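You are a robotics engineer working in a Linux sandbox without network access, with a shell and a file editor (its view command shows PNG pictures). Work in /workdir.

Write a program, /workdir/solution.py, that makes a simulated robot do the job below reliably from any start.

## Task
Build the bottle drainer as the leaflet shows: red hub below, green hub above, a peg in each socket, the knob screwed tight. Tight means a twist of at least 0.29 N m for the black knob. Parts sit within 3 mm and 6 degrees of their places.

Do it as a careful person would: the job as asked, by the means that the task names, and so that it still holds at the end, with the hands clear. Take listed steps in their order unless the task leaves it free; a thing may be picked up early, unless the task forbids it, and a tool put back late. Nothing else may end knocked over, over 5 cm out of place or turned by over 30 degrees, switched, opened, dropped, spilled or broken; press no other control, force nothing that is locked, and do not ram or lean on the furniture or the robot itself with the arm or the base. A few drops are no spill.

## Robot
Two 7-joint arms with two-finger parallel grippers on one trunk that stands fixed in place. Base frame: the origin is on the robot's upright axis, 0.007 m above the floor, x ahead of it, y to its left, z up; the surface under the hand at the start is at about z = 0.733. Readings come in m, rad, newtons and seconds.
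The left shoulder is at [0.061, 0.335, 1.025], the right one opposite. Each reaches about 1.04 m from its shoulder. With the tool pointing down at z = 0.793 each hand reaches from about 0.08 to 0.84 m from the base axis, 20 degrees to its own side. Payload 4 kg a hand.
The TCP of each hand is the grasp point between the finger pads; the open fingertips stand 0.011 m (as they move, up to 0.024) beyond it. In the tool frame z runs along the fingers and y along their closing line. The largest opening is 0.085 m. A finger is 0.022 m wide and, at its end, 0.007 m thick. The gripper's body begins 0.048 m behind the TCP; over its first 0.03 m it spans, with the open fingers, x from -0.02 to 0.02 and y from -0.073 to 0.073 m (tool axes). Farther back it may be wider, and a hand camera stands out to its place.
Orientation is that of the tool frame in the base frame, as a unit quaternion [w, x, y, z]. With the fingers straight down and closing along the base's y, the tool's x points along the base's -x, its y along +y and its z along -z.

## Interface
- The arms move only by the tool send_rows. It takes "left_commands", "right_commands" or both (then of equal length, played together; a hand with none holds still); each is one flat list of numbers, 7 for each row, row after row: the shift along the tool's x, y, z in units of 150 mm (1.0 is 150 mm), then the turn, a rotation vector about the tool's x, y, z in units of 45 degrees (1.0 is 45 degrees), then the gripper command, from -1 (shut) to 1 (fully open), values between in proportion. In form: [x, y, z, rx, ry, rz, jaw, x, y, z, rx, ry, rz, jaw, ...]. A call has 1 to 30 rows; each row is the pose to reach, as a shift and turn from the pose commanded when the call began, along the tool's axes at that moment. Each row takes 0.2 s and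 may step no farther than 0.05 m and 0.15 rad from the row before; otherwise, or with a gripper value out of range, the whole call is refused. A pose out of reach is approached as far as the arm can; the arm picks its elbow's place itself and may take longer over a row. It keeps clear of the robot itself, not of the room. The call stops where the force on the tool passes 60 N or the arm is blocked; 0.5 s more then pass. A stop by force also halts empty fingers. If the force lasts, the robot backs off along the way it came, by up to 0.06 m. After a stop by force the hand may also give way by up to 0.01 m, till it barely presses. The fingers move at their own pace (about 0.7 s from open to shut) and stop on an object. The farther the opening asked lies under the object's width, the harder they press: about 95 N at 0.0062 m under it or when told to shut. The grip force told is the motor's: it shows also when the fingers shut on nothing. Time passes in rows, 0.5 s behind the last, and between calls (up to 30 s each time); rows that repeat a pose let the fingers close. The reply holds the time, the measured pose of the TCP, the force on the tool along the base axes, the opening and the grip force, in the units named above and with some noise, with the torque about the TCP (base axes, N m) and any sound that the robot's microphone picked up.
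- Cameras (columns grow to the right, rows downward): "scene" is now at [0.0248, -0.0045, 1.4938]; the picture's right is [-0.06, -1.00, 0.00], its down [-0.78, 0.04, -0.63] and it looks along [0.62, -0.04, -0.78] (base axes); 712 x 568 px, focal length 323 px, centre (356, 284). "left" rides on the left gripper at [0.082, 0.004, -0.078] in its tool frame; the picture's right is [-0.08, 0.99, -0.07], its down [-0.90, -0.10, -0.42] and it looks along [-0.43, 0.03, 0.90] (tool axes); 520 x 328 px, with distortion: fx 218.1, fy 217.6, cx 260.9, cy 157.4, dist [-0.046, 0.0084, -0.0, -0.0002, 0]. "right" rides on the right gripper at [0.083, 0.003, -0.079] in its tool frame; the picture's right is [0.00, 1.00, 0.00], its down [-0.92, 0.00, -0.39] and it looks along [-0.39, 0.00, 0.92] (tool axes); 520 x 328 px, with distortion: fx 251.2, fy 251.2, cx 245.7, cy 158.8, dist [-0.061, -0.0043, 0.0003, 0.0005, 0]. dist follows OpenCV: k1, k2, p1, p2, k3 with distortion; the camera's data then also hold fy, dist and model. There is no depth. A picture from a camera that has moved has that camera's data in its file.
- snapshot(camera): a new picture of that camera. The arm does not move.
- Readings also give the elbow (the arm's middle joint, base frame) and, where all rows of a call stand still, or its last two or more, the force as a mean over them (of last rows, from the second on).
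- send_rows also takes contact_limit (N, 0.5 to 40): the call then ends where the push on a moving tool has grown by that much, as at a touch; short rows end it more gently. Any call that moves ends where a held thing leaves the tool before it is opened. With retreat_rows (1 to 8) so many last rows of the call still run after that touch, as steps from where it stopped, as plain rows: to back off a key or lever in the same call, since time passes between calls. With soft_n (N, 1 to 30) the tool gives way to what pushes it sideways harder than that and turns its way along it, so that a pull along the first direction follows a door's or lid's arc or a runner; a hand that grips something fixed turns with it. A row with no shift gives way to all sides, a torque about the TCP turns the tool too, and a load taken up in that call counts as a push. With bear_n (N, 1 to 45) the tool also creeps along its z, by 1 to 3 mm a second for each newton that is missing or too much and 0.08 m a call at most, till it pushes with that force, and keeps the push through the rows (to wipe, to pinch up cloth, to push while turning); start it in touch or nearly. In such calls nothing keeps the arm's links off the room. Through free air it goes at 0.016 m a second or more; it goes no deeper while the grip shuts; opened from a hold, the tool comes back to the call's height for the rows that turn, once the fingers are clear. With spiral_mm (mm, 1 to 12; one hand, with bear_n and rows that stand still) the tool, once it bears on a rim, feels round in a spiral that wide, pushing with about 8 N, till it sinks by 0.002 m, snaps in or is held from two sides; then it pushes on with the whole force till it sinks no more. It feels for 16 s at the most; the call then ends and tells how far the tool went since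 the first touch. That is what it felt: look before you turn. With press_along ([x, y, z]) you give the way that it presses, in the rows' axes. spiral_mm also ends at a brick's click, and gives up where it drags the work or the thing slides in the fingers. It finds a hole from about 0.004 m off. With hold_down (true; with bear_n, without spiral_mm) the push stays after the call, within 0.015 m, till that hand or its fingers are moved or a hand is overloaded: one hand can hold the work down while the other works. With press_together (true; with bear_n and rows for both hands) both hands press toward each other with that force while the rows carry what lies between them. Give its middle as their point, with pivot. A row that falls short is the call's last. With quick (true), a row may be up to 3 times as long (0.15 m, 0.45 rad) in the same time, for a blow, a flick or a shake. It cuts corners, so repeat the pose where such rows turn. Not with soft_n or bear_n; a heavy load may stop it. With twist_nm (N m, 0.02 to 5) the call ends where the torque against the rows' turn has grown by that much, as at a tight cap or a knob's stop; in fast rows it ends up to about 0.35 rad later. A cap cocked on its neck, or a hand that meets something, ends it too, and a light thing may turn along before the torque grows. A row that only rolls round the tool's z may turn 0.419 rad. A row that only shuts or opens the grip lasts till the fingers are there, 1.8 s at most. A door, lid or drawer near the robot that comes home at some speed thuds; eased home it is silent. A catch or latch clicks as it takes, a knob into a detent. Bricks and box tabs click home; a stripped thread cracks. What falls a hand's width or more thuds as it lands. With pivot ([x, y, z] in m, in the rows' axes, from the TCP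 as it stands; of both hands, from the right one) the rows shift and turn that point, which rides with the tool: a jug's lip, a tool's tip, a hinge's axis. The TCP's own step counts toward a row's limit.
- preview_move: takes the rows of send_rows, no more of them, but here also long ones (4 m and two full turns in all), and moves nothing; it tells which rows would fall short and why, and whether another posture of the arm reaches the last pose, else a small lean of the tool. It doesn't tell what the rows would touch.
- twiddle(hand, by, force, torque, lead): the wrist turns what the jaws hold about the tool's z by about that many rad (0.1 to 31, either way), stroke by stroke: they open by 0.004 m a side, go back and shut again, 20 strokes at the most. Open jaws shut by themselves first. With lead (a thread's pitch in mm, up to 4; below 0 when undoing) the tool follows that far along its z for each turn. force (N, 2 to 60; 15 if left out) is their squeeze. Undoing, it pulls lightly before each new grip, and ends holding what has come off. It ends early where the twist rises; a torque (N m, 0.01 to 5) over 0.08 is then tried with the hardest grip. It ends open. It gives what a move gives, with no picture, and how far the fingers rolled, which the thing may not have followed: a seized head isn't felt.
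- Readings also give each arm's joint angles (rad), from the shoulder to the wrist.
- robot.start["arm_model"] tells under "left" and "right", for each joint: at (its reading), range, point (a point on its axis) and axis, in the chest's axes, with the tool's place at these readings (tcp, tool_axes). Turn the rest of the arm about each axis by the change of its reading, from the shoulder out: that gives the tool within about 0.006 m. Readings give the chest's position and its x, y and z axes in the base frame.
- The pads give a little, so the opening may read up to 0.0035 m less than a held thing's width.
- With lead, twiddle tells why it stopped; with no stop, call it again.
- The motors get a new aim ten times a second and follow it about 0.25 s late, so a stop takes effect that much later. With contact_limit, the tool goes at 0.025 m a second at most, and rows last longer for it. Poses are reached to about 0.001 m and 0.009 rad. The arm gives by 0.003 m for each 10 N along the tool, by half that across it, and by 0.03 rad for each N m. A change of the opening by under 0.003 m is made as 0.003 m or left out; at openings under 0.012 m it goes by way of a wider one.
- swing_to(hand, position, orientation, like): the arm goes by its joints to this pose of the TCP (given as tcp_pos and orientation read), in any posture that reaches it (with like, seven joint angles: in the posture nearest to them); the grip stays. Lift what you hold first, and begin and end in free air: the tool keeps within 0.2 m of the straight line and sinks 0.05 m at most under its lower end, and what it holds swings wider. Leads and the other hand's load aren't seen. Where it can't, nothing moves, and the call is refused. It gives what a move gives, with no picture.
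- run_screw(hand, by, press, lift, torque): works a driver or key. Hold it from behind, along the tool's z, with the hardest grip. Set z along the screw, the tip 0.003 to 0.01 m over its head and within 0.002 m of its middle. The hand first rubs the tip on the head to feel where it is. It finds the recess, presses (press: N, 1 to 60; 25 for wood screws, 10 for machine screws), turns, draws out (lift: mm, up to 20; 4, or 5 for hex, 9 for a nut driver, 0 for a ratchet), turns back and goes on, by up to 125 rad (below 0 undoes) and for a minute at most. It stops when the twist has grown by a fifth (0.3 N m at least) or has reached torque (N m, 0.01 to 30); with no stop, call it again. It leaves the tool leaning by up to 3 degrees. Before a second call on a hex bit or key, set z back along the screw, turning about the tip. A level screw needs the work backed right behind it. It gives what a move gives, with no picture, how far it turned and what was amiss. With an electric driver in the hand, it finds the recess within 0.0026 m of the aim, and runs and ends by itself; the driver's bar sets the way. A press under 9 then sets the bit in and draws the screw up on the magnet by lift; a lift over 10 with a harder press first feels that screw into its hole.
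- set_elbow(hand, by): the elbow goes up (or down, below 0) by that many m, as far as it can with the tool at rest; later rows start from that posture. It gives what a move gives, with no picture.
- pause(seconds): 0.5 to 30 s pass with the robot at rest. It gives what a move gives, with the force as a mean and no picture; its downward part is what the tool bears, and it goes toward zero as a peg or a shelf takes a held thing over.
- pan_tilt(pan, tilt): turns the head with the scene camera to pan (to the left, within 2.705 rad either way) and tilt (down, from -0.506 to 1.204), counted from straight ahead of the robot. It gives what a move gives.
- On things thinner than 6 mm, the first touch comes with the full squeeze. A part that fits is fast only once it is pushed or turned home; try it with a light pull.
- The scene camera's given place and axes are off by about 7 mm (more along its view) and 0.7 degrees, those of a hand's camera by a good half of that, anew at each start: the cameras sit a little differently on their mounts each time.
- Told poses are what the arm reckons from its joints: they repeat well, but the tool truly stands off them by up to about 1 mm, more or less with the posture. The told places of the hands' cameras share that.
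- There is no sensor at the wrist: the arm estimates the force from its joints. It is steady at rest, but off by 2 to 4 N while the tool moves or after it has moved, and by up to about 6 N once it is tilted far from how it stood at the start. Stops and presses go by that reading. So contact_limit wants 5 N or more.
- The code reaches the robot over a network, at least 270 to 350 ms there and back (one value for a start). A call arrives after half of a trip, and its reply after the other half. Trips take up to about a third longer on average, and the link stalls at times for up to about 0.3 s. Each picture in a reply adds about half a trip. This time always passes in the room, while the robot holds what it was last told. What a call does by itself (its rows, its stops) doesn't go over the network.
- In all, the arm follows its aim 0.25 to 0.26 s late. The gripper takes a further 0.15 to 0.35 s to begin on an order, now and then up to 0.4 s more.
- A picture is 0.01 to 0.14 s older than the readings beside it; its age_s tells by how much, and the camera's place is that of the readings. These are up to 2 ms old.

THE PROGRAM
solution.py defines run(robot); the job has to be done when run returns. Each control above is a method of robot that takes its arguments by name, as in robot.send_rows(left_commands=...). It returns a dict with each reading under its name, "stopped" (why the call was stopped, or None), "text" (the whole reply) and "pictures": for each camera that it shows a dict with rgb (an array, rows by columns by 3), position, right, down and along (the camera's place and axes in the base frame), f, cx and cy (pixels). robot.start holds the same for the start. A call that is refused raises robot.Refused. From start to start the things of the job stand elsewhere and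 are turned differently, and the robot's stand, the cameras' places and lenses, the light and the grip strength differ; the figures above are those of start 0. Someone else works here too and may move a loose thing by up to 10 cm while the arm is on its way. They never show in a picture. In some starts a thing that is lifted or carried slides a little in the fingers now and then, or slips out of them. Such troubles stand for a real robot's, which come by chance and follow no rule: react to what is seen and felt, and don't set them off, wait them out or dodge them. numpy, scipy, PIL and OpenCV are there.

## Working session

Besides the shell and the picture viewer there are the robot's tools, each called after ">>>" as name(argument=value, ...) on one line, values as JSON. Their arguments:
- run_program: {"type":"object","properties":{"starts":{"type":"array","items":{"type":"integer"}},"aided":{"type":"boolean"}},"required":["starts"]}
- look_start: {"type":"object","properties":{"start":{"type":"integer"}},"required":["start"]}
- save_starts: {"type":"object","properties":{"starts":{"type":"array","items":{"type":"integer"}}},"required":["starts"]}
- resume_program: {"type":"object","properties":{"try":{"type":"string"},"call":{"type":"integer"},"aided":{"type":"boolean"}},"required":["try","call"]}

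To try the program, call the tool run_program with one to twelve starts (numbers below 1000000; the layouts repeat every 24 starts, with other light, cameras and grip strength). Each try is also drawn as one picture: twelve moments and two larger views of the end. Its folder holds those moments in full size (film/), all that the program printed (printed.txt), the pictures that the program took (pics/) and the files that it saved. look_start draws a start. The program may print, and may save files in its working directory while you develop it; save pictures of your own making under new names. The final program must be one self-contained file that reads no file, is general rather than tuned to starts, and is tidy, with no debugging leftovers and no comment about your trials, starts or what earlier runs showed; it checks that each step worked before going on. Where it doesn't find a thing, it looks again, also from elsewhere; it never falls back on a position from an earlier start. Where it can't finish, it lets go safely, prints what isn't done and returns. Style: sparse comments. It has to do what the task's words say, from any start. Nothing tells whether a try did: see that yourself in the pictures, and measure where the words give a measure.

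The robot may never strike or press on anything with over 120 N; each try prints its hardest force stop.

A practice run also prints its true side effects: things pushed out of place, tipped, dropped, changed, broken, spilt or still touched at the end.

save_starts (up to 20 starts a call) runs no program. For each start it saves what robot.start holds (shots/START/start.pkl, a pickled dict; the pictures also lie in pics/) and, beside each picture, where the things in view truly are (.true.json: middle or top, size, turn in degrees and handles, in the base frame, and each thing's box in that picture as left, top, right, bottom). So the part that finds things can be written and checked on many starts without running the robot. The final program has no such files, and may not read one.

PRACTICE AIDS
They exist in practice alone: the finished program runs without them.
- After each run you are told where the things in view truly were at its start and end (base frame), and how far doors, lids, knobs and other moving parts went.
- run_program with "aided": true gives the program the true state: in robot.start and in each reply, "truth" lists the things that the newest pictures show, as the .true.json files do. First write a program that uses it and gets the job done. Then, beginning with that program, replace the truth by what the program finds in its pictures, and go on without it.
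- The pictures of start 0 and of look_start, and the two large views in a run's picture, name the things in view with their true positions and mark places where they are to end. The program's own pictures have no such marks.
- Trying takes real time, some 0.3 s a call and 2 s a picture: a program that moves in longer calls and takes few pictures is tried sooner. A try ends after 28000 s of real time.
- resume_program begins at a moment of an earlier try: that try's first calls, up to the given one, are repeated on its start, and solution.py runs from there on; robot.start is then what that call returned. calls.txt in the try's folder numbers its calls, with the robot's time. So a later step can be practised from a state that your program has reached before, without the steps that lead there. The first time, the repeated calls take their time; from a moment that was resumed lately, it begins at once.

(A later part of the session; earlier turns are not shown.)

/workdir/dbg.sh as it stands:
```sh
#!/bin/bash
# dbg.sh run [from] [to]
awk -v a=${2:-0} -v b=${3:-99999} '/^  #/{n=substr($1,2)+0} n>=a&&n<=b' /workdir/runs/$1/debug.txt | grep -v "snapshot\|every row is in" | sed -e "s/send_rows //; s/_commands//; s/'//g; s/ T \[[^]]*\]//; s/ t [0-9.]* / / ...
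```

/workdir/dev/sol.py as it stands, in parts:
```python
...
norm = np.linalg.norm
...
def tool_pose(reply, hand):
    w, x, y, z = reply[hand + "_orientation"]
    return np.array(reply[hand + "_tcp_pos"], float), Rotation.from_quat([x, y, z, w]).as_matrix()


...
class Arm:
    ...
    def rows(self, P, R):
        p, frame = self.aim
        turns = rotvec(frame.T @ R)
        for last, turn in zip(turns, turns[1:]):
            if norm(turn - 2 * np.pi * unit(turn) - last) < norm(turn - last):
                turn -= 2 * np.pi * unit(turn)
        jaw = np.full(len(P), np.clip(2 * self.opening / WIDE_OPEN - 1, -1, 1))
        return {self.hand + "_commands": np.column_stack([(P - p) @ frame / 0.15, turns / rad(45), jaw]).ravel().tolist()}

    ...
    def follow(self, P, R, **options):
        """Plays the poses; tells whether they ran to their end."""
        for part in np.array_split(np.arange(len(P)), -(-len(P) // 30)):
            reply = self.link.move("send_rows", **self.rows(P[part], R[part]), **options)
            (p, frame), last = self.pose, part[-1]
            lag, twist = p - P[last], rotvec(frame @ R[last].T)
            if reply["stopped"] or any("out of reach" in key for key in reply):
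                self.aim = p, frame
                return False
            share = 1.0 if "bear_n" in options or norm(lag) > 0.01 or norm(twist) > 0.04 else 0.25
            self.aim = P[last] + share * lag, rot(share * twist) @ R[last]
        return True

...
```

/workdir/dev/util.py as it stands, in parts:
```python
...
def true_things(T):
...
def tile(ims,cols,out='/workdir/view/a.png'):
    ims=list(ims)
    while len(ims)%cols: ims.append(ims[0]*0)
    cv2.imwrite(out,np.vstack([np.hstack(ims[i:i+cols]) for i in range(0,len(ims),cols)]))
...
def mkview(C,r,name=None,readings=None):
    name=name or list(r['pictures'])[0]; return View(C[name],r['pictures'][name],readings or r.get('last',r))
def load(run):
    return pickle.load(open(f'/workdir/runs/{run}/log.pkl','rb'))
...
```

```bash
cd /workdir && grep -h MOVED runs/013*/debug.txt; W=175 ./dbg.sh 013_start97 36 70 | sed 's/ q \[[^]]*\]//'; echo ======; W=175 ./dbg.sh 013_start98 222 238| sed 's/ q \[[^]]*\]//'; echo =====;  W=175 ./dbg.sh 013_start99 204 220| sed 's/ q \[[^]]*\]//'
```

```text
  #37 {right: 22} p [0.2821,-0.7667,1.0852] F [-0.1,-0.1,-0.5] w 0.0852 0.1 
  #38 swing_to {hand: right,position: [0.28,-0.77,1.08],orientation: [0.0,-0.61,0.79,0.0],like: [-1.46,0.48,-0.63,1.18,0.28,1.56,-0.94]} p [0.2815,-0.7671,1.0844] F [-0.4,-0.6
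  #39 {left: 1} p [0.2819,0.7661,1.0847] F [-0.7,1.1,0.7] w 0.0723 0.0 
  #41 {left: 24} p [0.4573,0.1806,0.8369] F [0.8,1.2,2.3] w 0.0723 0.1 
GRASP red hub left
TRACK red hub True ag 0.78 vis 1.00 d [-0.4 -0.1 -0.3] r [-0.   0.   0.1] | red hub err [-0.7 -0.1 -0.7] tilt 0.0/0 dyaw 0.1
  #43 {left: 1} p [0.4575,0.1893,0.8333] F [0.5,0.6,1.4] w 0.0723 0.1 
  #44 {left: 6,contact_limit: 8} p [0.4581,0.2344,0.8011] F [0.8,-0.5,1.9] w 0.0723 0.0 
TRACK red hub True ag 0.77 vis 1.60 d [-0.  -0.4  0.2] r [-0.   0.   0.1] | red hub err [-0.7 -0.5 -0.6] tilt 0.0/0 dyaw 0.2
  #46 {left: 1} p [0.4584,0.2338,0.801] F [1.3,0.0,3.9] w 0.0429 54.2 
  #47 {left: 4} p [0.4587,0.2343,0.8377] F [1.0,1.0,-2.0] w 0.0429 54.0 
HOLD phi 55 ag 0.33 vis 0.89 d [ 0.3 -0.1  0. ] r [ 0.   0.3 -0.1] | red hub err [-0.1 -1.9 -1.1] tilt 0.4/0 dyaw 4.3
  #50 {left: 13} p [0.6769,-0.0096,1.0383] F [0.5,1.3,-1.2] w 0.0429 54.0 
HOLD phi 56 ag 0.30 vis 0.91 d [ 0.5  0.3 -0.4] r [-0.   0.1  0.2] | red hub err [-2.7 -2.  -0.7] tilt 0.2/0 dyaw 4.6
TRACK base True ag 0.72 vis 0.24 d [-0.2  0.4 -0. ] r [-0.  -0.   0.1] | base err [-0.8  0.4 -0.6] tilt 0.0/0 dyaw -1.1
  #52 {left: 2} p [0.6767,-0.009,1.0229] F [0.5,1.2,0.3] w 0.0429 54.1 
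  #53 {left: 1} p [0.6767,-0.0092,1.0196] F [1.0,1.2,0.6] w 0.0429 53.7 
  #54 {left: 20,contact_limit: 8} p [0.6747,-0.0109,0.998] F [0.1,-0.4,1.7] w 0.0429 53.6 ["stopped in row 4 (left hand): TOUCH
  #55 {left: 18,contact_limit: 8} p [0.6752,-0.0106,0.998] F [-0.3,0.1,1.7] w 0.0429 53.9 ["stopped in row 2 (left hand): TOUCH
  #56 {left: 3} p [0.6774,-0.0085,1.0367] F [0.4,0.8,-2.1] w 0.0429 54.1 
HOLD phi 56 ag 0.30 vis 0.90 d [-0.   0.1 -0.1] r [0.  0.1 0.2] | red hub err [-2.8 -0.6 -2.1] tilt 0.5/1 dyaw 4.7
TRACK base True ag 0.65 vis 0.24 d [ 0.1 -0.1  0. ] r [-0.  -0.   0.1] | base err [-0.7  0.2 -0.6] tilt 0.0/0 dyaw -1.0
  #58 {left: 2} p [0.6774,-0.0096,1.0239] F [-0.3,1.4,-0.7] w 0.0429 54.0 
  #59 {left: 1} p [0.6764,-0.0094,1.0205] F [1.1,1.2,-0.4] w 0.0429 54.5 
  #60 {left: 20,contact_limit: 8} p [0.6749,-0.0107,0.9978] F [-0.7,1.2,1.2] w 0.0429 53.5 ["stopped in row 4 (left hand): TOUCH
  #61 {left: 18,contact_limit: 8} p [0.6752,-0.0104,0.9978] F [-1.3,1.9,1.0] w 0.0429 54.2 ["stopped in row 2 (left hand): TOUCH
  #62 {left: 3} p [0.6773,-0.0091,1.0371] F [0.7,1.9,-3.7] w 0.0429 53.9 
HOLD phi 56 ag 0.39 vis 0.90 d [-0.1  0.2  0.1] r [-0.   0.   0.1] | red hub err [-2.9 -2.  -1.7] tilt 0.4/1 dyaw 4.8
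TRACK base True ag 0.69 vis 0.24 d [ 0. -0. -0.] r [-0. -0. -0.] | base err [-0.7  0.2 -0.6] tilt 0.0/0 dyaw -1.0
  #64 {left: 2} p [0.6769,-0.0091,1.0237] F [0.4,1.2,-1.0] w 0.0429 53.9 
  #65 {left: 1} p [0.6772,-0.0103,1.0192] F [1.0,1.4,-0.8] w 0.0429 53.4 
  #66 {left: 20,contact_limit: 8} p [0.6751,-0.0113,0.998] F [-0.8,1.6,2.1] w 0.0429 53.9 ["stopped in row 4 (left hand): TOUCH
  #67 {left: 18,contact_limit: 8} p [0.6756,-0.0111,0.998] F [-1.7,1.3,1.6] w 0.0429 53.2 ["stopped in row 2 (left hand): TOUCH
  #68 {left: 3} p [0.6777,-0.0084,1.0365] F [0.9,1.2,-3.0] w 0.0429 53.4 
SNAG the red hub doesnt go in
Traceback (most recent call last):
  File "solution.py",line 1567,in run
    _run(_SPY)
    ~~~~^^^^^^
  File "solution.py",line 1526,in run
    Job(robot).build()
    ~~~~~~~~~~~~~~~~^^
  File "solution.py",line 1509,in build
    self.install([hub],[Seat(base,level * UP,about(UP,-bore),STUD_TOP - level,np.pi / 3)])
    ~~~~~~~~~~~~^^^^^^^^^^^^^^^^^^^^^^^^^^^^^^^^^^^^^^^^^^^^^^^^^^^^^^^^^^^^^^^^^^^^^^^^^^^^^^^^
  File "solution.py",line 1446,in install
    self.insert(arm,seat)
    ~~~~~~~~~~~^^^^^^^^^^^
  File "solution.py",line 1586,in g
    b = before(*a,**k); r = f(*a,**k); after(r,b,*a,**k); return r
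                             ~^^^^^^^^^
  File "solution.py",line 1412,in insert
    raise Snag(f"the {arm.held.name} doesnt go in")
<run_path>.Snag: the red hub doesnt go in

======
TRACK block True ag 0.88 vis 0.96 d [ 0.  -0.2 -0.1] r [ 0.  -0.  -0.1] | peg err [-0.1 -0.4 -0.3] tilt 0.0/0
  #223 {left: 1} p [0.6382,0.2025,0.8832] F [-1.7,-0.3,1.5] w 0.03 0.0 
  #224 {left: 6,contact_limit: 8} p [0.6462,0.1763,0.8349] F [-0.7,-2.0,1.6] w 0.03 0.0 
TRACK block True ag 0.85 vis 1.87 d [ 0.   0.  -0.1] r [-0.  0. -0.] | peg err [-0.1 -0.4 -0.4] tilt 0.0/0
  #226 {left: 1} p [0.6473,0.1758,0.8354] F [-1.8,0.4,3.0] w 0.0112 46.3 
  #227 {left: 5} p [0.6475,0.1758,0.8859] F [-1.4,-1.3,0.5] w 0.0112 46.9 
HOLD phi 29 ag 0.89 vis 0.68 d [-1.2  0.5 -0.1] r [-0.2 -0.3  0.1] | peg err [-0.3 -0.   0.8] tilt 0.5/1
  #230 {left: 7} p [0.6761,0.0496,0.9654] F [-0.3,-0.5,1.5] w 0.0108 46.8 
HOLD phi 29 ag 0.53 vis 0.66 d [-0.3  0.1 -0.2] r [-0.  -0.1  0. ] | peg err [ 1.6 -2.   1.3] tilt 39.9/39
TRACK base True ag 0.75 vis 0.56 d [ 0.8  0.9 -0.2] r [-0.   0.   1.1] | green hub err [ 0.1  1.9 -0.2] tilt 0.0/0 dyaw -0.0
  #232 {left: 2} p [0.6704,0.0446,0.9555] F [1.6,0.0,3.0] w 0.0108 46.7 
  #233 {left: 1} p [0.6692,0.0425,0.9508] F [0.5,0.7,4.0] w 0.0108 46.4 
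  #234 {left: 4,contact_limit: 8} p [0.6665,0.0418,0.9479] F [1.3,0.8,3.4] w 0.0108 47.0 ["stopped in row 3 (left hand): TOUCH
  #235 {left: 4,contact_limit: 8} p [0.6664,0.0423,0.9477] F [1.5,0.4,3.4] w 0.0108 46.6 ["stopped in row 2 (left hand): TOUCH
  #236 {left: 2} p [0.6777,0.0495,0.9659] F [-0.1,0.0,1.4] w 0.0108 47.1 
HOLD phi 30 ag 0.50 vis 0.66 d [ 0.6  0.2 -0.3] r [-0.1  0.2  0.1] | peg err [ 2.  -1.5  0.6] tilt 39.7/39
TRACK base True ag 0.78 vis 0.55 d [-0.1 -0.9 -0.1] r [-0.   0.   0.8] | green hub err [-0.   1.  -0.4] tilt 0.0/0 dyaw -0.7
  #238 {left: 2} p [0.6681,0.0458,0.9548] F [0.6,0.5,1.6] w 0.0108 47.3 
=====
TRACK block True ag 0.73 vis 1.00 d [-0.7 -0.3  0.4] r [-0.  -0.   0.3] | peg err [ 0.3  0.8 -0.2] tilt 0.0/0
  #205 {right: 1} p [0.7251,-0.4071,0.8788] F [-1.2,-1.4,-0.4] w 0.0296 0.1 
  #206 {right: 6,contact_limit: 8} p [0.7393,-0.3625,0.852] F [-2.3,-1.0,-1.7] w 0.0296 0.2 
TRACK block True ag 0.72 vis 1.84 d [-0.2 -0.1  0.1] r [ 0.  -0.  -0.2] | peg err [ 0.1  0.5 -0.1] tilt 0.0/0
  #208 {right: 1} p [0.7393,-0.363,0.8522] F [-1.9,-1.4,-1.3] w 0.0112 38.7 
  #209 {right: 5} p [0.7392,-0.3626,0.904] F [-0.1,1.5,0.1] w 0.0112 38.7 
HOLD phi 60 ag 0.87 vis 0.79 d [-0.9  0.   1. ] r [-0.  -0.3  0. ] | peg err [ 0.6  0.8 -0. ] tilt 0.3/0
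  #212 {right: 12} p [0.7807,-0.1215,0.9846] F [0.3,-1.7,0.3] w 0.0112 38.4 
HOLD phi 60 ag 0.80 vis 0.79 d [0.  0.2 0. ] r [-0. -0.  0.] | peg err [ 1.   1.  -0.5] tilt 39.9/40
TRACK base True ag 0.60 vis 0.06 d [0.4 0.6 0. ] r [-0.   0.  -0.6] | green hub err [-0.2  0.8 -0.4] tilt 0.0/0 dyaw -7.3
  #214 {right: 3} p [0.768,-0.1341,0.9753] F [-0.7,0.9,-2.0] w 0.0112 38.7 
  #215 {right: 1} p [0.7652,-0.1332,0.9707] F [-0.7,0.3,-0.1] w 0.0112 38.9 
  #216 {right: 4,contact_limit: 8} p [0.7623,-0.1325,0.9697] F [-0.9,-0.8,0.9] w 0.0112 38.7 ["stopped in row 2 (right hand): TOUCH
  #217 {right: 4,contact_limit: 8} p [0.7626,-0.133,0.9695] F [-0.2,-1.0,1.6] w 0.0112 38.4 ["stopped in row 2 (right hand): TOUCH
  #218 {right: 2} p [0.7771,-0.1367,0.9844] F [-2.3,0.5,0.3] w 0.0112 38.9 
HOLD phi 60 ag 0.80 vis 0.79 d [-0.2  0.   0.1] r [-0.  -0.1  0. ] | peg err [ 1.2  0.8 -0.5] tilt 40.1/40
TRACK base True ag 0.60 vis 0.05 d [ 0.4 -0.7  0. ] r [0.  0.  0.2] | green hub err [ 1.1  0.  -0.3] tilt 0.0/0 dyaw -4.4
  #220 {right: 2} p [0.7692,-0.1307,0.9756] F [-3.7,-1.1,2.8] w 0.0112 39.0 
```

```bash
cd /workdir && awk '/GRASP knob/{f=1} f' runs/013_start96/debug.txt | grep -v snapshot | sed -e "s/send_rows //; s/_commands//; s/'//g; s/, /,/g" | cut -c1-330 | (head -28; echo ...; tail -22)
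```

```text
GRASP knob right
TRACK knob True ag 0.87 vis 1.00 d [ 1.1 -0.7  0.1] r [ 0.  0. -0.] | knob err [ 0.1  0.1 -1. ] tilt 0.0/0 dyaw 0.5
  #322 {right: 1} t 580.5 p [0.6795,-0.3895,0.819] F [-0.2,0.9,1.3] T [-0.1,-0.16,0.21] w 0.0651 0.1 q [0.2,1.0,0.4,1.1,0.1,1.1,-1.6] 
  #323 {right: 6,contact_limit: 8} t 583.6 p [0.6796,-0.4095,0.7688] F [-0.3,1.7,1.2] T [-0.01,-0.03,0.09] w 0.0651 0.0 q [0.2,1.0,0.4,1.2,0.1,1.0,-1.6] 
TRACK knob True ag 0.81 vis 1.95 d [-0.1 -0.   0.1] r [ 0.   0.  -0.2] | knob err [-0.   0.  -0.9] tilt 0.0/0 dyaw 0.3
  #325 {right: 1} t 586.3 p [0.6798,-0.4086,0.7687] F [-0.4,1.1,0.7] T [-0.1,-0.16,0.04] w 0.0425 54.9 q [0.2,1.0,0.4,1.2,0.1,1.0,-1.6] 
  #326 {right: 4} t 588.0 p [0.6807,-0.409,0.8055] F [-0.1,1.2,-1.6] T [-0.2,-0.06,-0.05] w 0.0425 54.0 q [0.2,1.0,0.4,1.1,0.1,1.0,-1.6] 
HOLD phi -20 ag 0.65 vis 1.00 d [ 0.4  0.  -0.1] r [-0. -0. -0.] | knob err [-0.2 -0.7 -0.9] tilt 0.0/0 dyaw 0.3
  #328 preview_move {right: 16} [every row is in reach]
  #329 {right: 15} t 592.8 p [0.5812,-0.0063,1.0039] F [-0.5,0.3,-0.3] T [0.09,-0.14,-0.02] w 0.0425 54.5 q [0.8,0.7,0.1,1.1,0.3,1.3,-1.3] 
HOLD phi -20 ag 0.61 vis 1.00 d [-0.1 -0.   0. ] r [-0.  -0.1  0. ] | knob err [ 0.2 -0.7 -1.5] tilt 0.1/0 dyaw 0.7
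TRACK base True ag 0.72 vis 0.73 d [ 0.8 -0.6 -0. ] r [ 0.   0.  -0.1] | base err [ 1.1  0.8 -1.6] tilt 0.0/0 dyaw 0.4
  #331 {right: 2} t 594.8 p [0.5822,-0.0074,0.9901] F [0.0,1.6,0.8] T [-0.08,0.09,0.05] w 0.0425 54.5 q [0.8,0.7,0.1,1.1,0.3,1.2,-1.3] 
  #332 {right: 1} t 596.0 p [0.5824,-0.0063,0.9864] F [-0.6,0.7,-0.6] T [-0.09,-0.14,-0.03] w 0.0425 53.7 q [0.8,0.7,0.1,1.1,0.3,1.2,-1.3] 
  #333 {right: 2,contact_limit: 8} t 597.7 p [0.5815,-0.0077,0.9792] F [-2.3,-2.4,1.0] T [0.22,-0.25,0.07] w 0.0425 54.6 q [0.8,0.7,0.1,1.1,0.3,1.2,-1.3] ["stopped in row 2 (right hand): the force on the tool changed by as much as was asked; the commanded pose now lies on the rows line,as far along as the tool got"]
INSERTED knob h 0.6
  #334 {right: 9,bear_n: 10,twist_nm: 0.55,press_along: [-0.35,-0.0,0.94]} t 600.4 p [0.5847,-0.0056,0.9788] F [-5.4,-1.8,8.8] T [-0.08,-0.07,0.1] w 0.0425 54.5 q [0.8,1.0,0.3,0.5,0.1,1.9,-2.1] 
TURNED 1.0 False 0.008
  #335 {right: 1} t 602.5 p [0.5847,-0.0056,0.9788] F [-1.3,1.4,1.3] T [-0.05,-0.14,0.08] w 0.0605 0.1 q [0.8,1.0,0.3,0.5,0.1,1.9,-2.1] 
  #336 {right: 30} t 609.5 p [0.5891,-0.0121,0.9745] F [-0.9,1.6,0.4] T [-0.1,-0.12,-0.01] w 0.0605 0.0 q [0.2,1.0,-0.8,0.6,0.3,1.7,1.8] 
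  #337 {right: 1} t 610.5 p [0.5886,-0.0131,0.979] F [-0.8,1.7,0.6] T [-0.11,-0.12,0.12] w 0.0605 0.0 q [0.2,1.0,-0.8,0.6,0.3,1.7,1.8] 
  #338 {right: 1} t 612.7 p [0.5893,-0.0133,0.9789] F [0.5,4.0,1.0] T [-0.15,-0.12,0.09] w 0.0425 54.5 q [0.2,1.0,-0.8,0.6,0.3,1.7,1.8] 
  #340 {right: 17,bear_n: 10,twist_nm: 0.55,press_along: [-0.35,0.0,0.94]} t 617.6 p [0.58,-0.0118,0.9787] F [-5.6,-1.5,11.7] T [0.08,0.0,-0.13] w 0.0425 54.4 q [0.5,0.5,-0.2,1.4,0.2,0.8,-0.3] 
  #341 {right: 16,bear_n: 10,twist_nm: 0.55,press_along: [-0.35,0.0,0.94]} t 621.7 p [0.5846,-0.004,0.9783] F [-2.4,2.7,9.0] T [-0.31,-0.16,0.05] w 0.0425 54.3 q [0.8,1.0,0.4,0.5,0.0,1.8,-2.1] 
TURNED 4.9 False 0.0075
  #342 {right: 1} t 623.5 p [0.5847,-0.004,0.9783] F [-1.2,0.7,-0.7] T [-0.2,-0.29,0.04] w 0.0605 0.0 q [0.8,1.0,0.4,0.5,0.0,1.9,-2.1] 
  #343 {right: 30} t 630.6 p [0.5889,-0.0138,0.9704] F [-1.2,0.9,1.1] T [-0.06,-0.15,0.06] w 0.0605 0.1 q [0.2,1.1,-0.8,0.6,0.3,1.7,1.8] 
  #344 {right: 1} t 631.7 p [0.5894,-0.0115,0.9791] F [-1.3,0.9,-0.5] T [0.02,-0.12,-0.04] w 0.0605 0.1 q [0.2,1.0,-0.8,0.6,0.3,1.7,1.8] 
...
TURNED 32.4 False 0.0013
  #392 {right: 1} t 778.7 p [0.5855,-0.0027,0.9714] F [-1.1,0.2,0.2] T [0.05,-0.25,0.0] w 0.0605 0.0 q [0.8,1.1,0.6,0.4,-0.1,1.9,-2.0] 
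  #393 {right: 30} t 785.8 p [0.591,-0.0137,0.9549] F [-0.7,1.8,1.5] T [-0.16,0.0,0.11] w 0.0605 0.1 q [0.2,1.1,-0.7,0.5,0.2,1.8,1.8] 
  #394 {right: 1} t 786.9 p [0.5911,-0.0142,0.9718] F [0.0,1.5,0.6] T [-0.18,0.1,-0.06] w 0.0605 0.0 q [0.2,1.1,-0.7,0.5,0.2,1.8,1.8] 
  #395 {right: 1} t 789.1 p [0.5908,-0.0138,0.9723] F [0.2,1.3,2.9] T [-0.1,0.09,-0.02] w 0.0425 56.6 q [0.2,1.1,-0.7,0.5,0.2,1.8,1.8] 
  #397 {right: 21,bear_n: 25,twist_nm: 0.55,press_along: [-0.41,0.01,0.91]} t 794.9 p [0.5822,-0.0159,0.972] F [-8.1,-5.4,24.7] T [0.28,0.13,0.12] w 0.0425 56.7 q [0.1,0.6,-0.4,1.4,-0.0,0.8,0.7] 
  #398 {right: 20,bear_n: 25,twist_nm: 0.55,press_along: [-0.42,0.01,0.91]} t 799.8 p [0.5782,-0.0085,0.9715] F [-7.7,-4.2,25.7] T [-0.11,-0.2,-0.07] w 0.0425 56.0 q [0.9,0.6,0.3,1.4,0.2,0.9,-0.9] 
  #399 {right: 20,bear_n: 25,twist_nm: 0.55,press_along: [-0.42,0.01,0.91]} t 804.7 p [0.584,-0.002,0.9713] F [-6.7,-1.2,24.7] T [-0.37,-0.38,0.21] w 0.0425 56.1 q [0.9,1.1,0.6,0.5,-0.1,1.8,-1.9] 
TURNED 36.2 False 0.001
  #400 {right: 1} t 807.0 p [0.584,-0.002,0.9713] F [-1.5,0.2,-0.1] T [-0.16,-0.31,0.23] w 0.0605 0.0 q [0.9,1.1,0.6,0.5,-0.1,1.8,-1.9] 
  #401 {right: 24} t 812.7 p [0.5876,-0.0176,0.9543] F [-0.5,1.0,0.7] T [-0.17,-0.01,-0.02] w 0.0605 0.0 q [0.0,0.8,-0.7,1.1,0.1,1.2,1.2] 
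  #402 {right: 1} t 813.8 p [0.5867,-0.0171,0.9711] F [-1.6,0.7,0.3] T [-0.06,-0.17,-0.09] w 0.0605 0.0 q [0.0,0.8,-0.7,1.1,0.1,1.2,1.2] 
  #403 {right: 1} t 815.9 p [0.5869,-0.0175,0.9719] F [-1.4,0.5,0.6] T [-0.03,-0.14,-0.1] w 0.0425 56.1 q [0.0,0.8,-0.7,1.1,0.1,1.2,1.2] 
  #405 {right: 17,bear_n: 25,twist_nm: 0.55,press_along: [-0.43,0.01,0.9]} t 820.4 p [0.5807,-0.0167,0.9714] F [-3.5,1.2,-0.2] T [0.08,-0.59,-0.56] w 0.0425 56.2 q [0.1,0.6,-0.4,1.5,-0.0,0.7,0.5] [stopped in row 14 (right hand): the torque grew by the amount asked; the commanded pose is now the measured one]
TURNED 36.9 True 0.0013
  #406 {right: 13,bear_n: 25,twist_nm: 0.55,press_along: [-0.44,0.01,0.9]} t 822.9 p [0.5799,-0.0166,0.9711] F [-3.1,-0.5,0.0] T [0.28,0.2,-0.02] w 0.0425 55.7 q [0.2,0.5,-0.4,1.5,-0.0,0.7,0.5] [stopped in row 6 (right hand): the torque grew by the amount asked; the commanded pose is now the measured one]
(np.float64(0.06553363406860678),True)
  #407 {right: 1} t 824.5 p [0.5813,-0.0167,0.9712] F [-1.6,-0.1,-0.2] T [0.04,-0.16,-0.07] w 0.0649 0.1 q [0.2,0.5,-0.4,1.5,-0.0,0.7,0.5] 
  #408 {right: 5} t 826.4 p [0.5637,-0.0404,1.029] F [-1.8,1.4,-1.7] T [0.04,-0.29,-0.12] w 0.0649 0.0 q [0.1,0.4,-0.4,1.5,-0.1,0.8,0.5] 
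ADJUST ag 0.47 vis 1.00 d [-0.4  1.3  0.4] r [-0.  -0.   0.1] | knob err [-1.5 -0.6 -1.3] tilt 6.8/0 dyaw 0.3
  #410 preview_move {right: 20} [every row is in reach]
  #411 {right: 20} t 833.1 p [0.2867,-0.7672,1.0846] F [-1.4,0.9,0.0] T [-0.09,-0.16,-0.08] w 0.0649 0.0 q [-0.9,0.4,0.3,1.2,-0.1,1.5,0.6] 
```

```bash
cd /workdir/dev && cat > v2.py <<'EOF'
from util import *
ims=[]; cache={}
for a in sys.argv[1:]:
    run,ns=a.split(':'); L=load(run)
    for n in map(int,ns.split(',')):
        while L[n][0]!='snapshot': n+=1
        _,kw,r=L[n]; im=cv2.resize(np.ascontiguousarray(np.asarray(r['pictures'][kw['camera']]['rgb'],np.uint8)[...,::-1]),(520,328)); im=(255*(im/255.)**.75).astype(np.uint8); cv2.putText(im,run[4:]+' '+str(n),(5,20),0,.6,(0,255,255),2); ims.append(im)
tile(ims,min(3,len(ims)))
EOF
python v2.py 013_start97:45,48 013_start98:228,231 013_start99:213 013_start96:409; python - <<'EOF'
from util import *
L=load('013_start96')
for i in (399,400,401): print(i,[l for l in L[i][2]['text'].split('\n') if not l.startswith(('left','chest','head'))], np.reshape(L[i][1]['right_commands'],(-1,7))[[0,-1]])
EOF
```

```text
399 ['time: 804.7', 'right_tcp_pos: [0.584, -0.002, 0.9713]', 'right_orientation: [0.139, 0.744, -0.632, 0.169]', 'right_ft_force: [-6.7, -1.2, 24.7]', 'right_wrist_torque: [-0.37, -0.38, 0.21]', 'right_width: 0.0425', 'right_grasp_force: 56.1', 'right_joint angles: [0.862, 1.065, 0.583, 0.485, -0.089, 1.827, -1.936]', 'right_elbow: [0.3059, -0.0539, 1.2259]', "right joints allow a turn about the tool's z of: [1.222, -5.236]"] [[ 0.      0.      0.      0.      0.      0.     -1.    ]
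 [ 0.0298 -0.0504  0.0144 -0.6753  0.0155  1.4504 -1.    ]]
400 ['time: 807.0', 'right_tcp_pos: [0.584, -0.002, 0.9713]', 'right_orientation: [0.139, 0.744, -0.631, 0.171]', 'right_ft_force: [-1.5, 0.2, -0.1]', 'right_mean force: [-1.53, 0.25, 0.12]', 'right_wrist_torque: [-0.16, -0.31, 0.23]', 'right_width: 0.0605', 'right_grasp_force: 0.0', 'right_joint angles: [0.864, 1.061, 0.583, 0.49, -0.087, 1.826, -1.937]', 'right_elbow: [0.3049, -0.054, 1.227]', "right joints allow a turn about the tool's z of: [1.222, -5.061]"] [[0.     0.     0.     0.     0.     0.     0.4118]
 [0.     0.     0.     0.     0.     0.     0.4118]]
401 ['time: 812.7', 'right_tcp_pos: [0.5876, -0.0176, 0.9543]', 'right_orientation: [-0.174, 0.632, 0.743, 0.133]', 'right_ft_force: [-0.5, 1.0, 0.7]', 'right_wrist_torque: [-0.17, -0.01, -0.02]', 'right_width: 0.0605', 'right_grasp_force: 0.0', 'right_joint angles: [0.014, 0.845, -0.672, 1.124, 0.063, 1.173, 1.241]', 'right_elbow: [0.372, -0.332, 1.3069]', "right joints allow a turn about the tool's z of: [4.887, -2.269]"] [[ 0.0004 -0.     -0.0009 -0.0009 -0.001   0.0003  0.4118]
 [ 0.0954 -0.0034  0.044   1.7084 -0.0282 -3.616   0.4118]]
```

View /workdir/view/a.png

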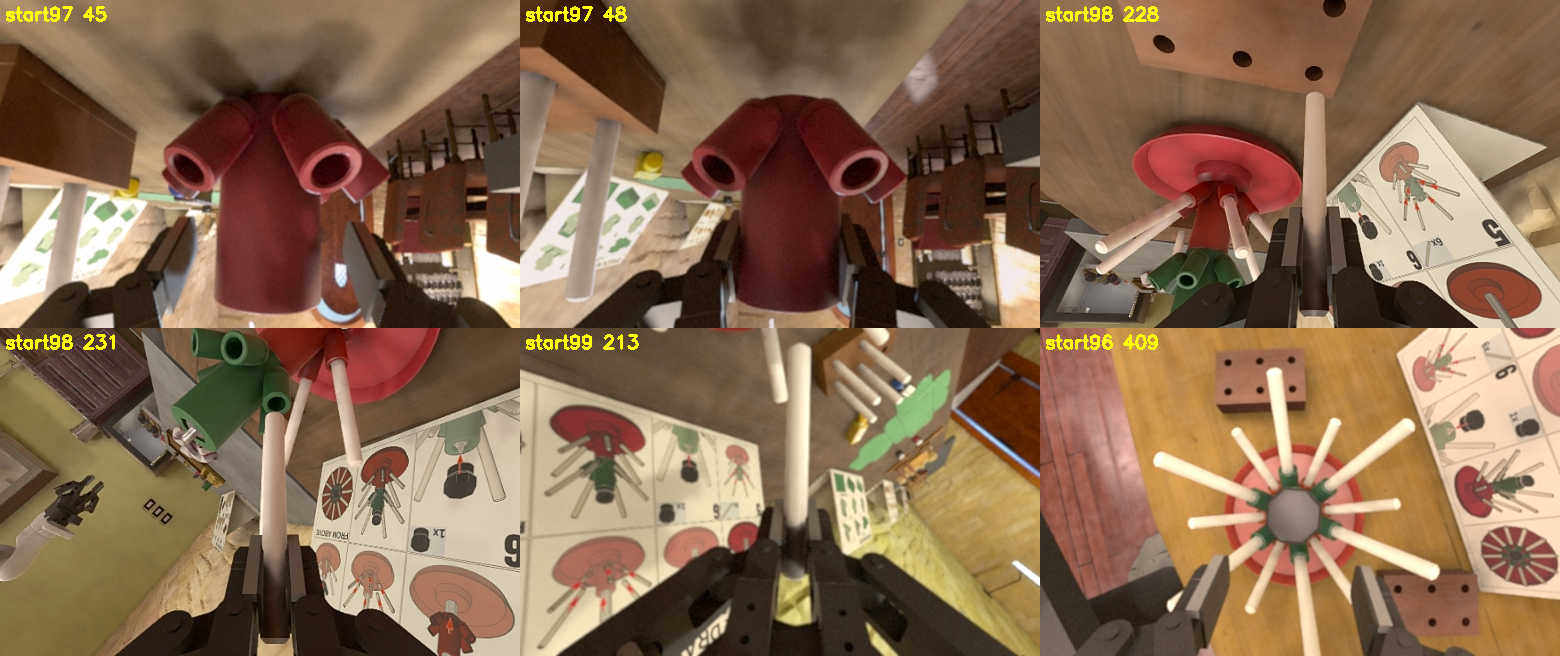

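```bash
cd /workdir/dev && cat > h1.py <<'EOF'
from util import *
for run in ('011_start17','012_start17','013_start96','013_start97','013_start98','013_start99'):
    L=load(run); last=None
    for i,(n,kw,r) in enumerate(L):
        if n=='snapshot':
            h=kw['camera']
            if h=='scene': continue
            p,R=tool_pose(last,h); T=r['truth']; s=true_things(L[0][2]['truth'])['drainer base'].scale
            for t in T:
                if 'hub' in t['name'] and norm(np.array(t['centre'])-p)<.045 and p[2]<.9:
                    yaw=t['yaw']+(30 if 'green' in t['name'] else 0)
                    print(run,i,t['name'],'turn %.1f'%((np.degrees(np.arctan2(R[1,1],R[0,1]))-90-yaw)%60),'w %.1f'%(1e3*last[h+'_width']/s),last[h+'_grasp_force'])
        elif isinstance(r,dict) and 'left_tcp_pos' in r: last=r
EOF
python h1.py; grep -h "HOLD" ../runs/013_start96/debug.txt ../runs/013_start98/debug.txt ../runs/013_start99/debug.txt | awk '{printf "%s/%s ",$3,$5}'
```

```text
011_start17 39 red hub turn 11.7 w 75.7 0.1
011_start17 42 red hub turn 11.8 w 47.2 92.2
012_start17 41 red hub turn 11.6 w 75.7 0.1
012_start17 44 red hub turn 11.7 w 47.2 92.4
012_start17 181 green hub turn 36.4 w 75.0 0.1
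012_start17 184 green hub turn 36.4 w 48.1 92.9
013_start96 43 red hub turn 59.5 w 71.3 0.1
013_start96 46 red hub turn 59.5 w 48.6 55.9
013_start96 189 green hub turn 11.5 w 71.7 0.1
013_start96 192 green hub turn 11.5 w 45.7 55.2
013_start97 45 red hub turn 24.2 w 71.2 0.0
013_start97 48 red hub turn 28.2 w 42.3 54.0
013_start98 41 red hub turn 24.6 w 76.6 0.1
013_start98 44 red hub turn 24.7 w 43.9 45.5
013_start98 183 green hub turn 36.0 w 76.6 0.1
013_start98 186 green hub turn 37.0 w 48.1 46.2
013_start99 42 red hub turn 48.2 w 75.1 0.0
013_start99 45 red hub turn 48.2 w 47.3 38.0
013_start99 187 green hub turn 23.9 w 75.1 0.0
013_start99 190 green hub turn 23.9 w 48.1 38.5
49/0.68 49/0.54 40/0.64 40/0.91 30/0.77 30/0.71 10/0.82 10/0.84 10/0.64 10/0.80 10/0.79 10/0.67 10/0.78 10/0.67 15/0.71 15/0.33 60/0.76 60/0.77 30/0.76 30/0.74 -0/0.71 -0/0.67 20/0.82 20/0.70 10/0.78 10/0.67 40/0.82 40/0.68 -20/0.65 -20/0.61 48/0.77 48/0.61 50/0.81 50/0.90 30/0.89 29/0.68 10/0.80 10/0.70 10/0.78 10/0.63 9/0.81 9/0.93 10/0.78 10/0.62 30/0.75 30/0.56 49/0.87 49/0.84 29/0.89 29/0.53 30/0.50 30/0.70 48/0.49 47/0.68 60/0.74 60/0.25 39/0.61 39/0.33 10/0.73 9/0.79 10/0.85 10/0.81 -0/0.67 -1/0.68 -0/0.86 -1/0.80 30/0.72 30/0.54 60/0.87 60/0.80 60/0.80 60/0.76 
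```

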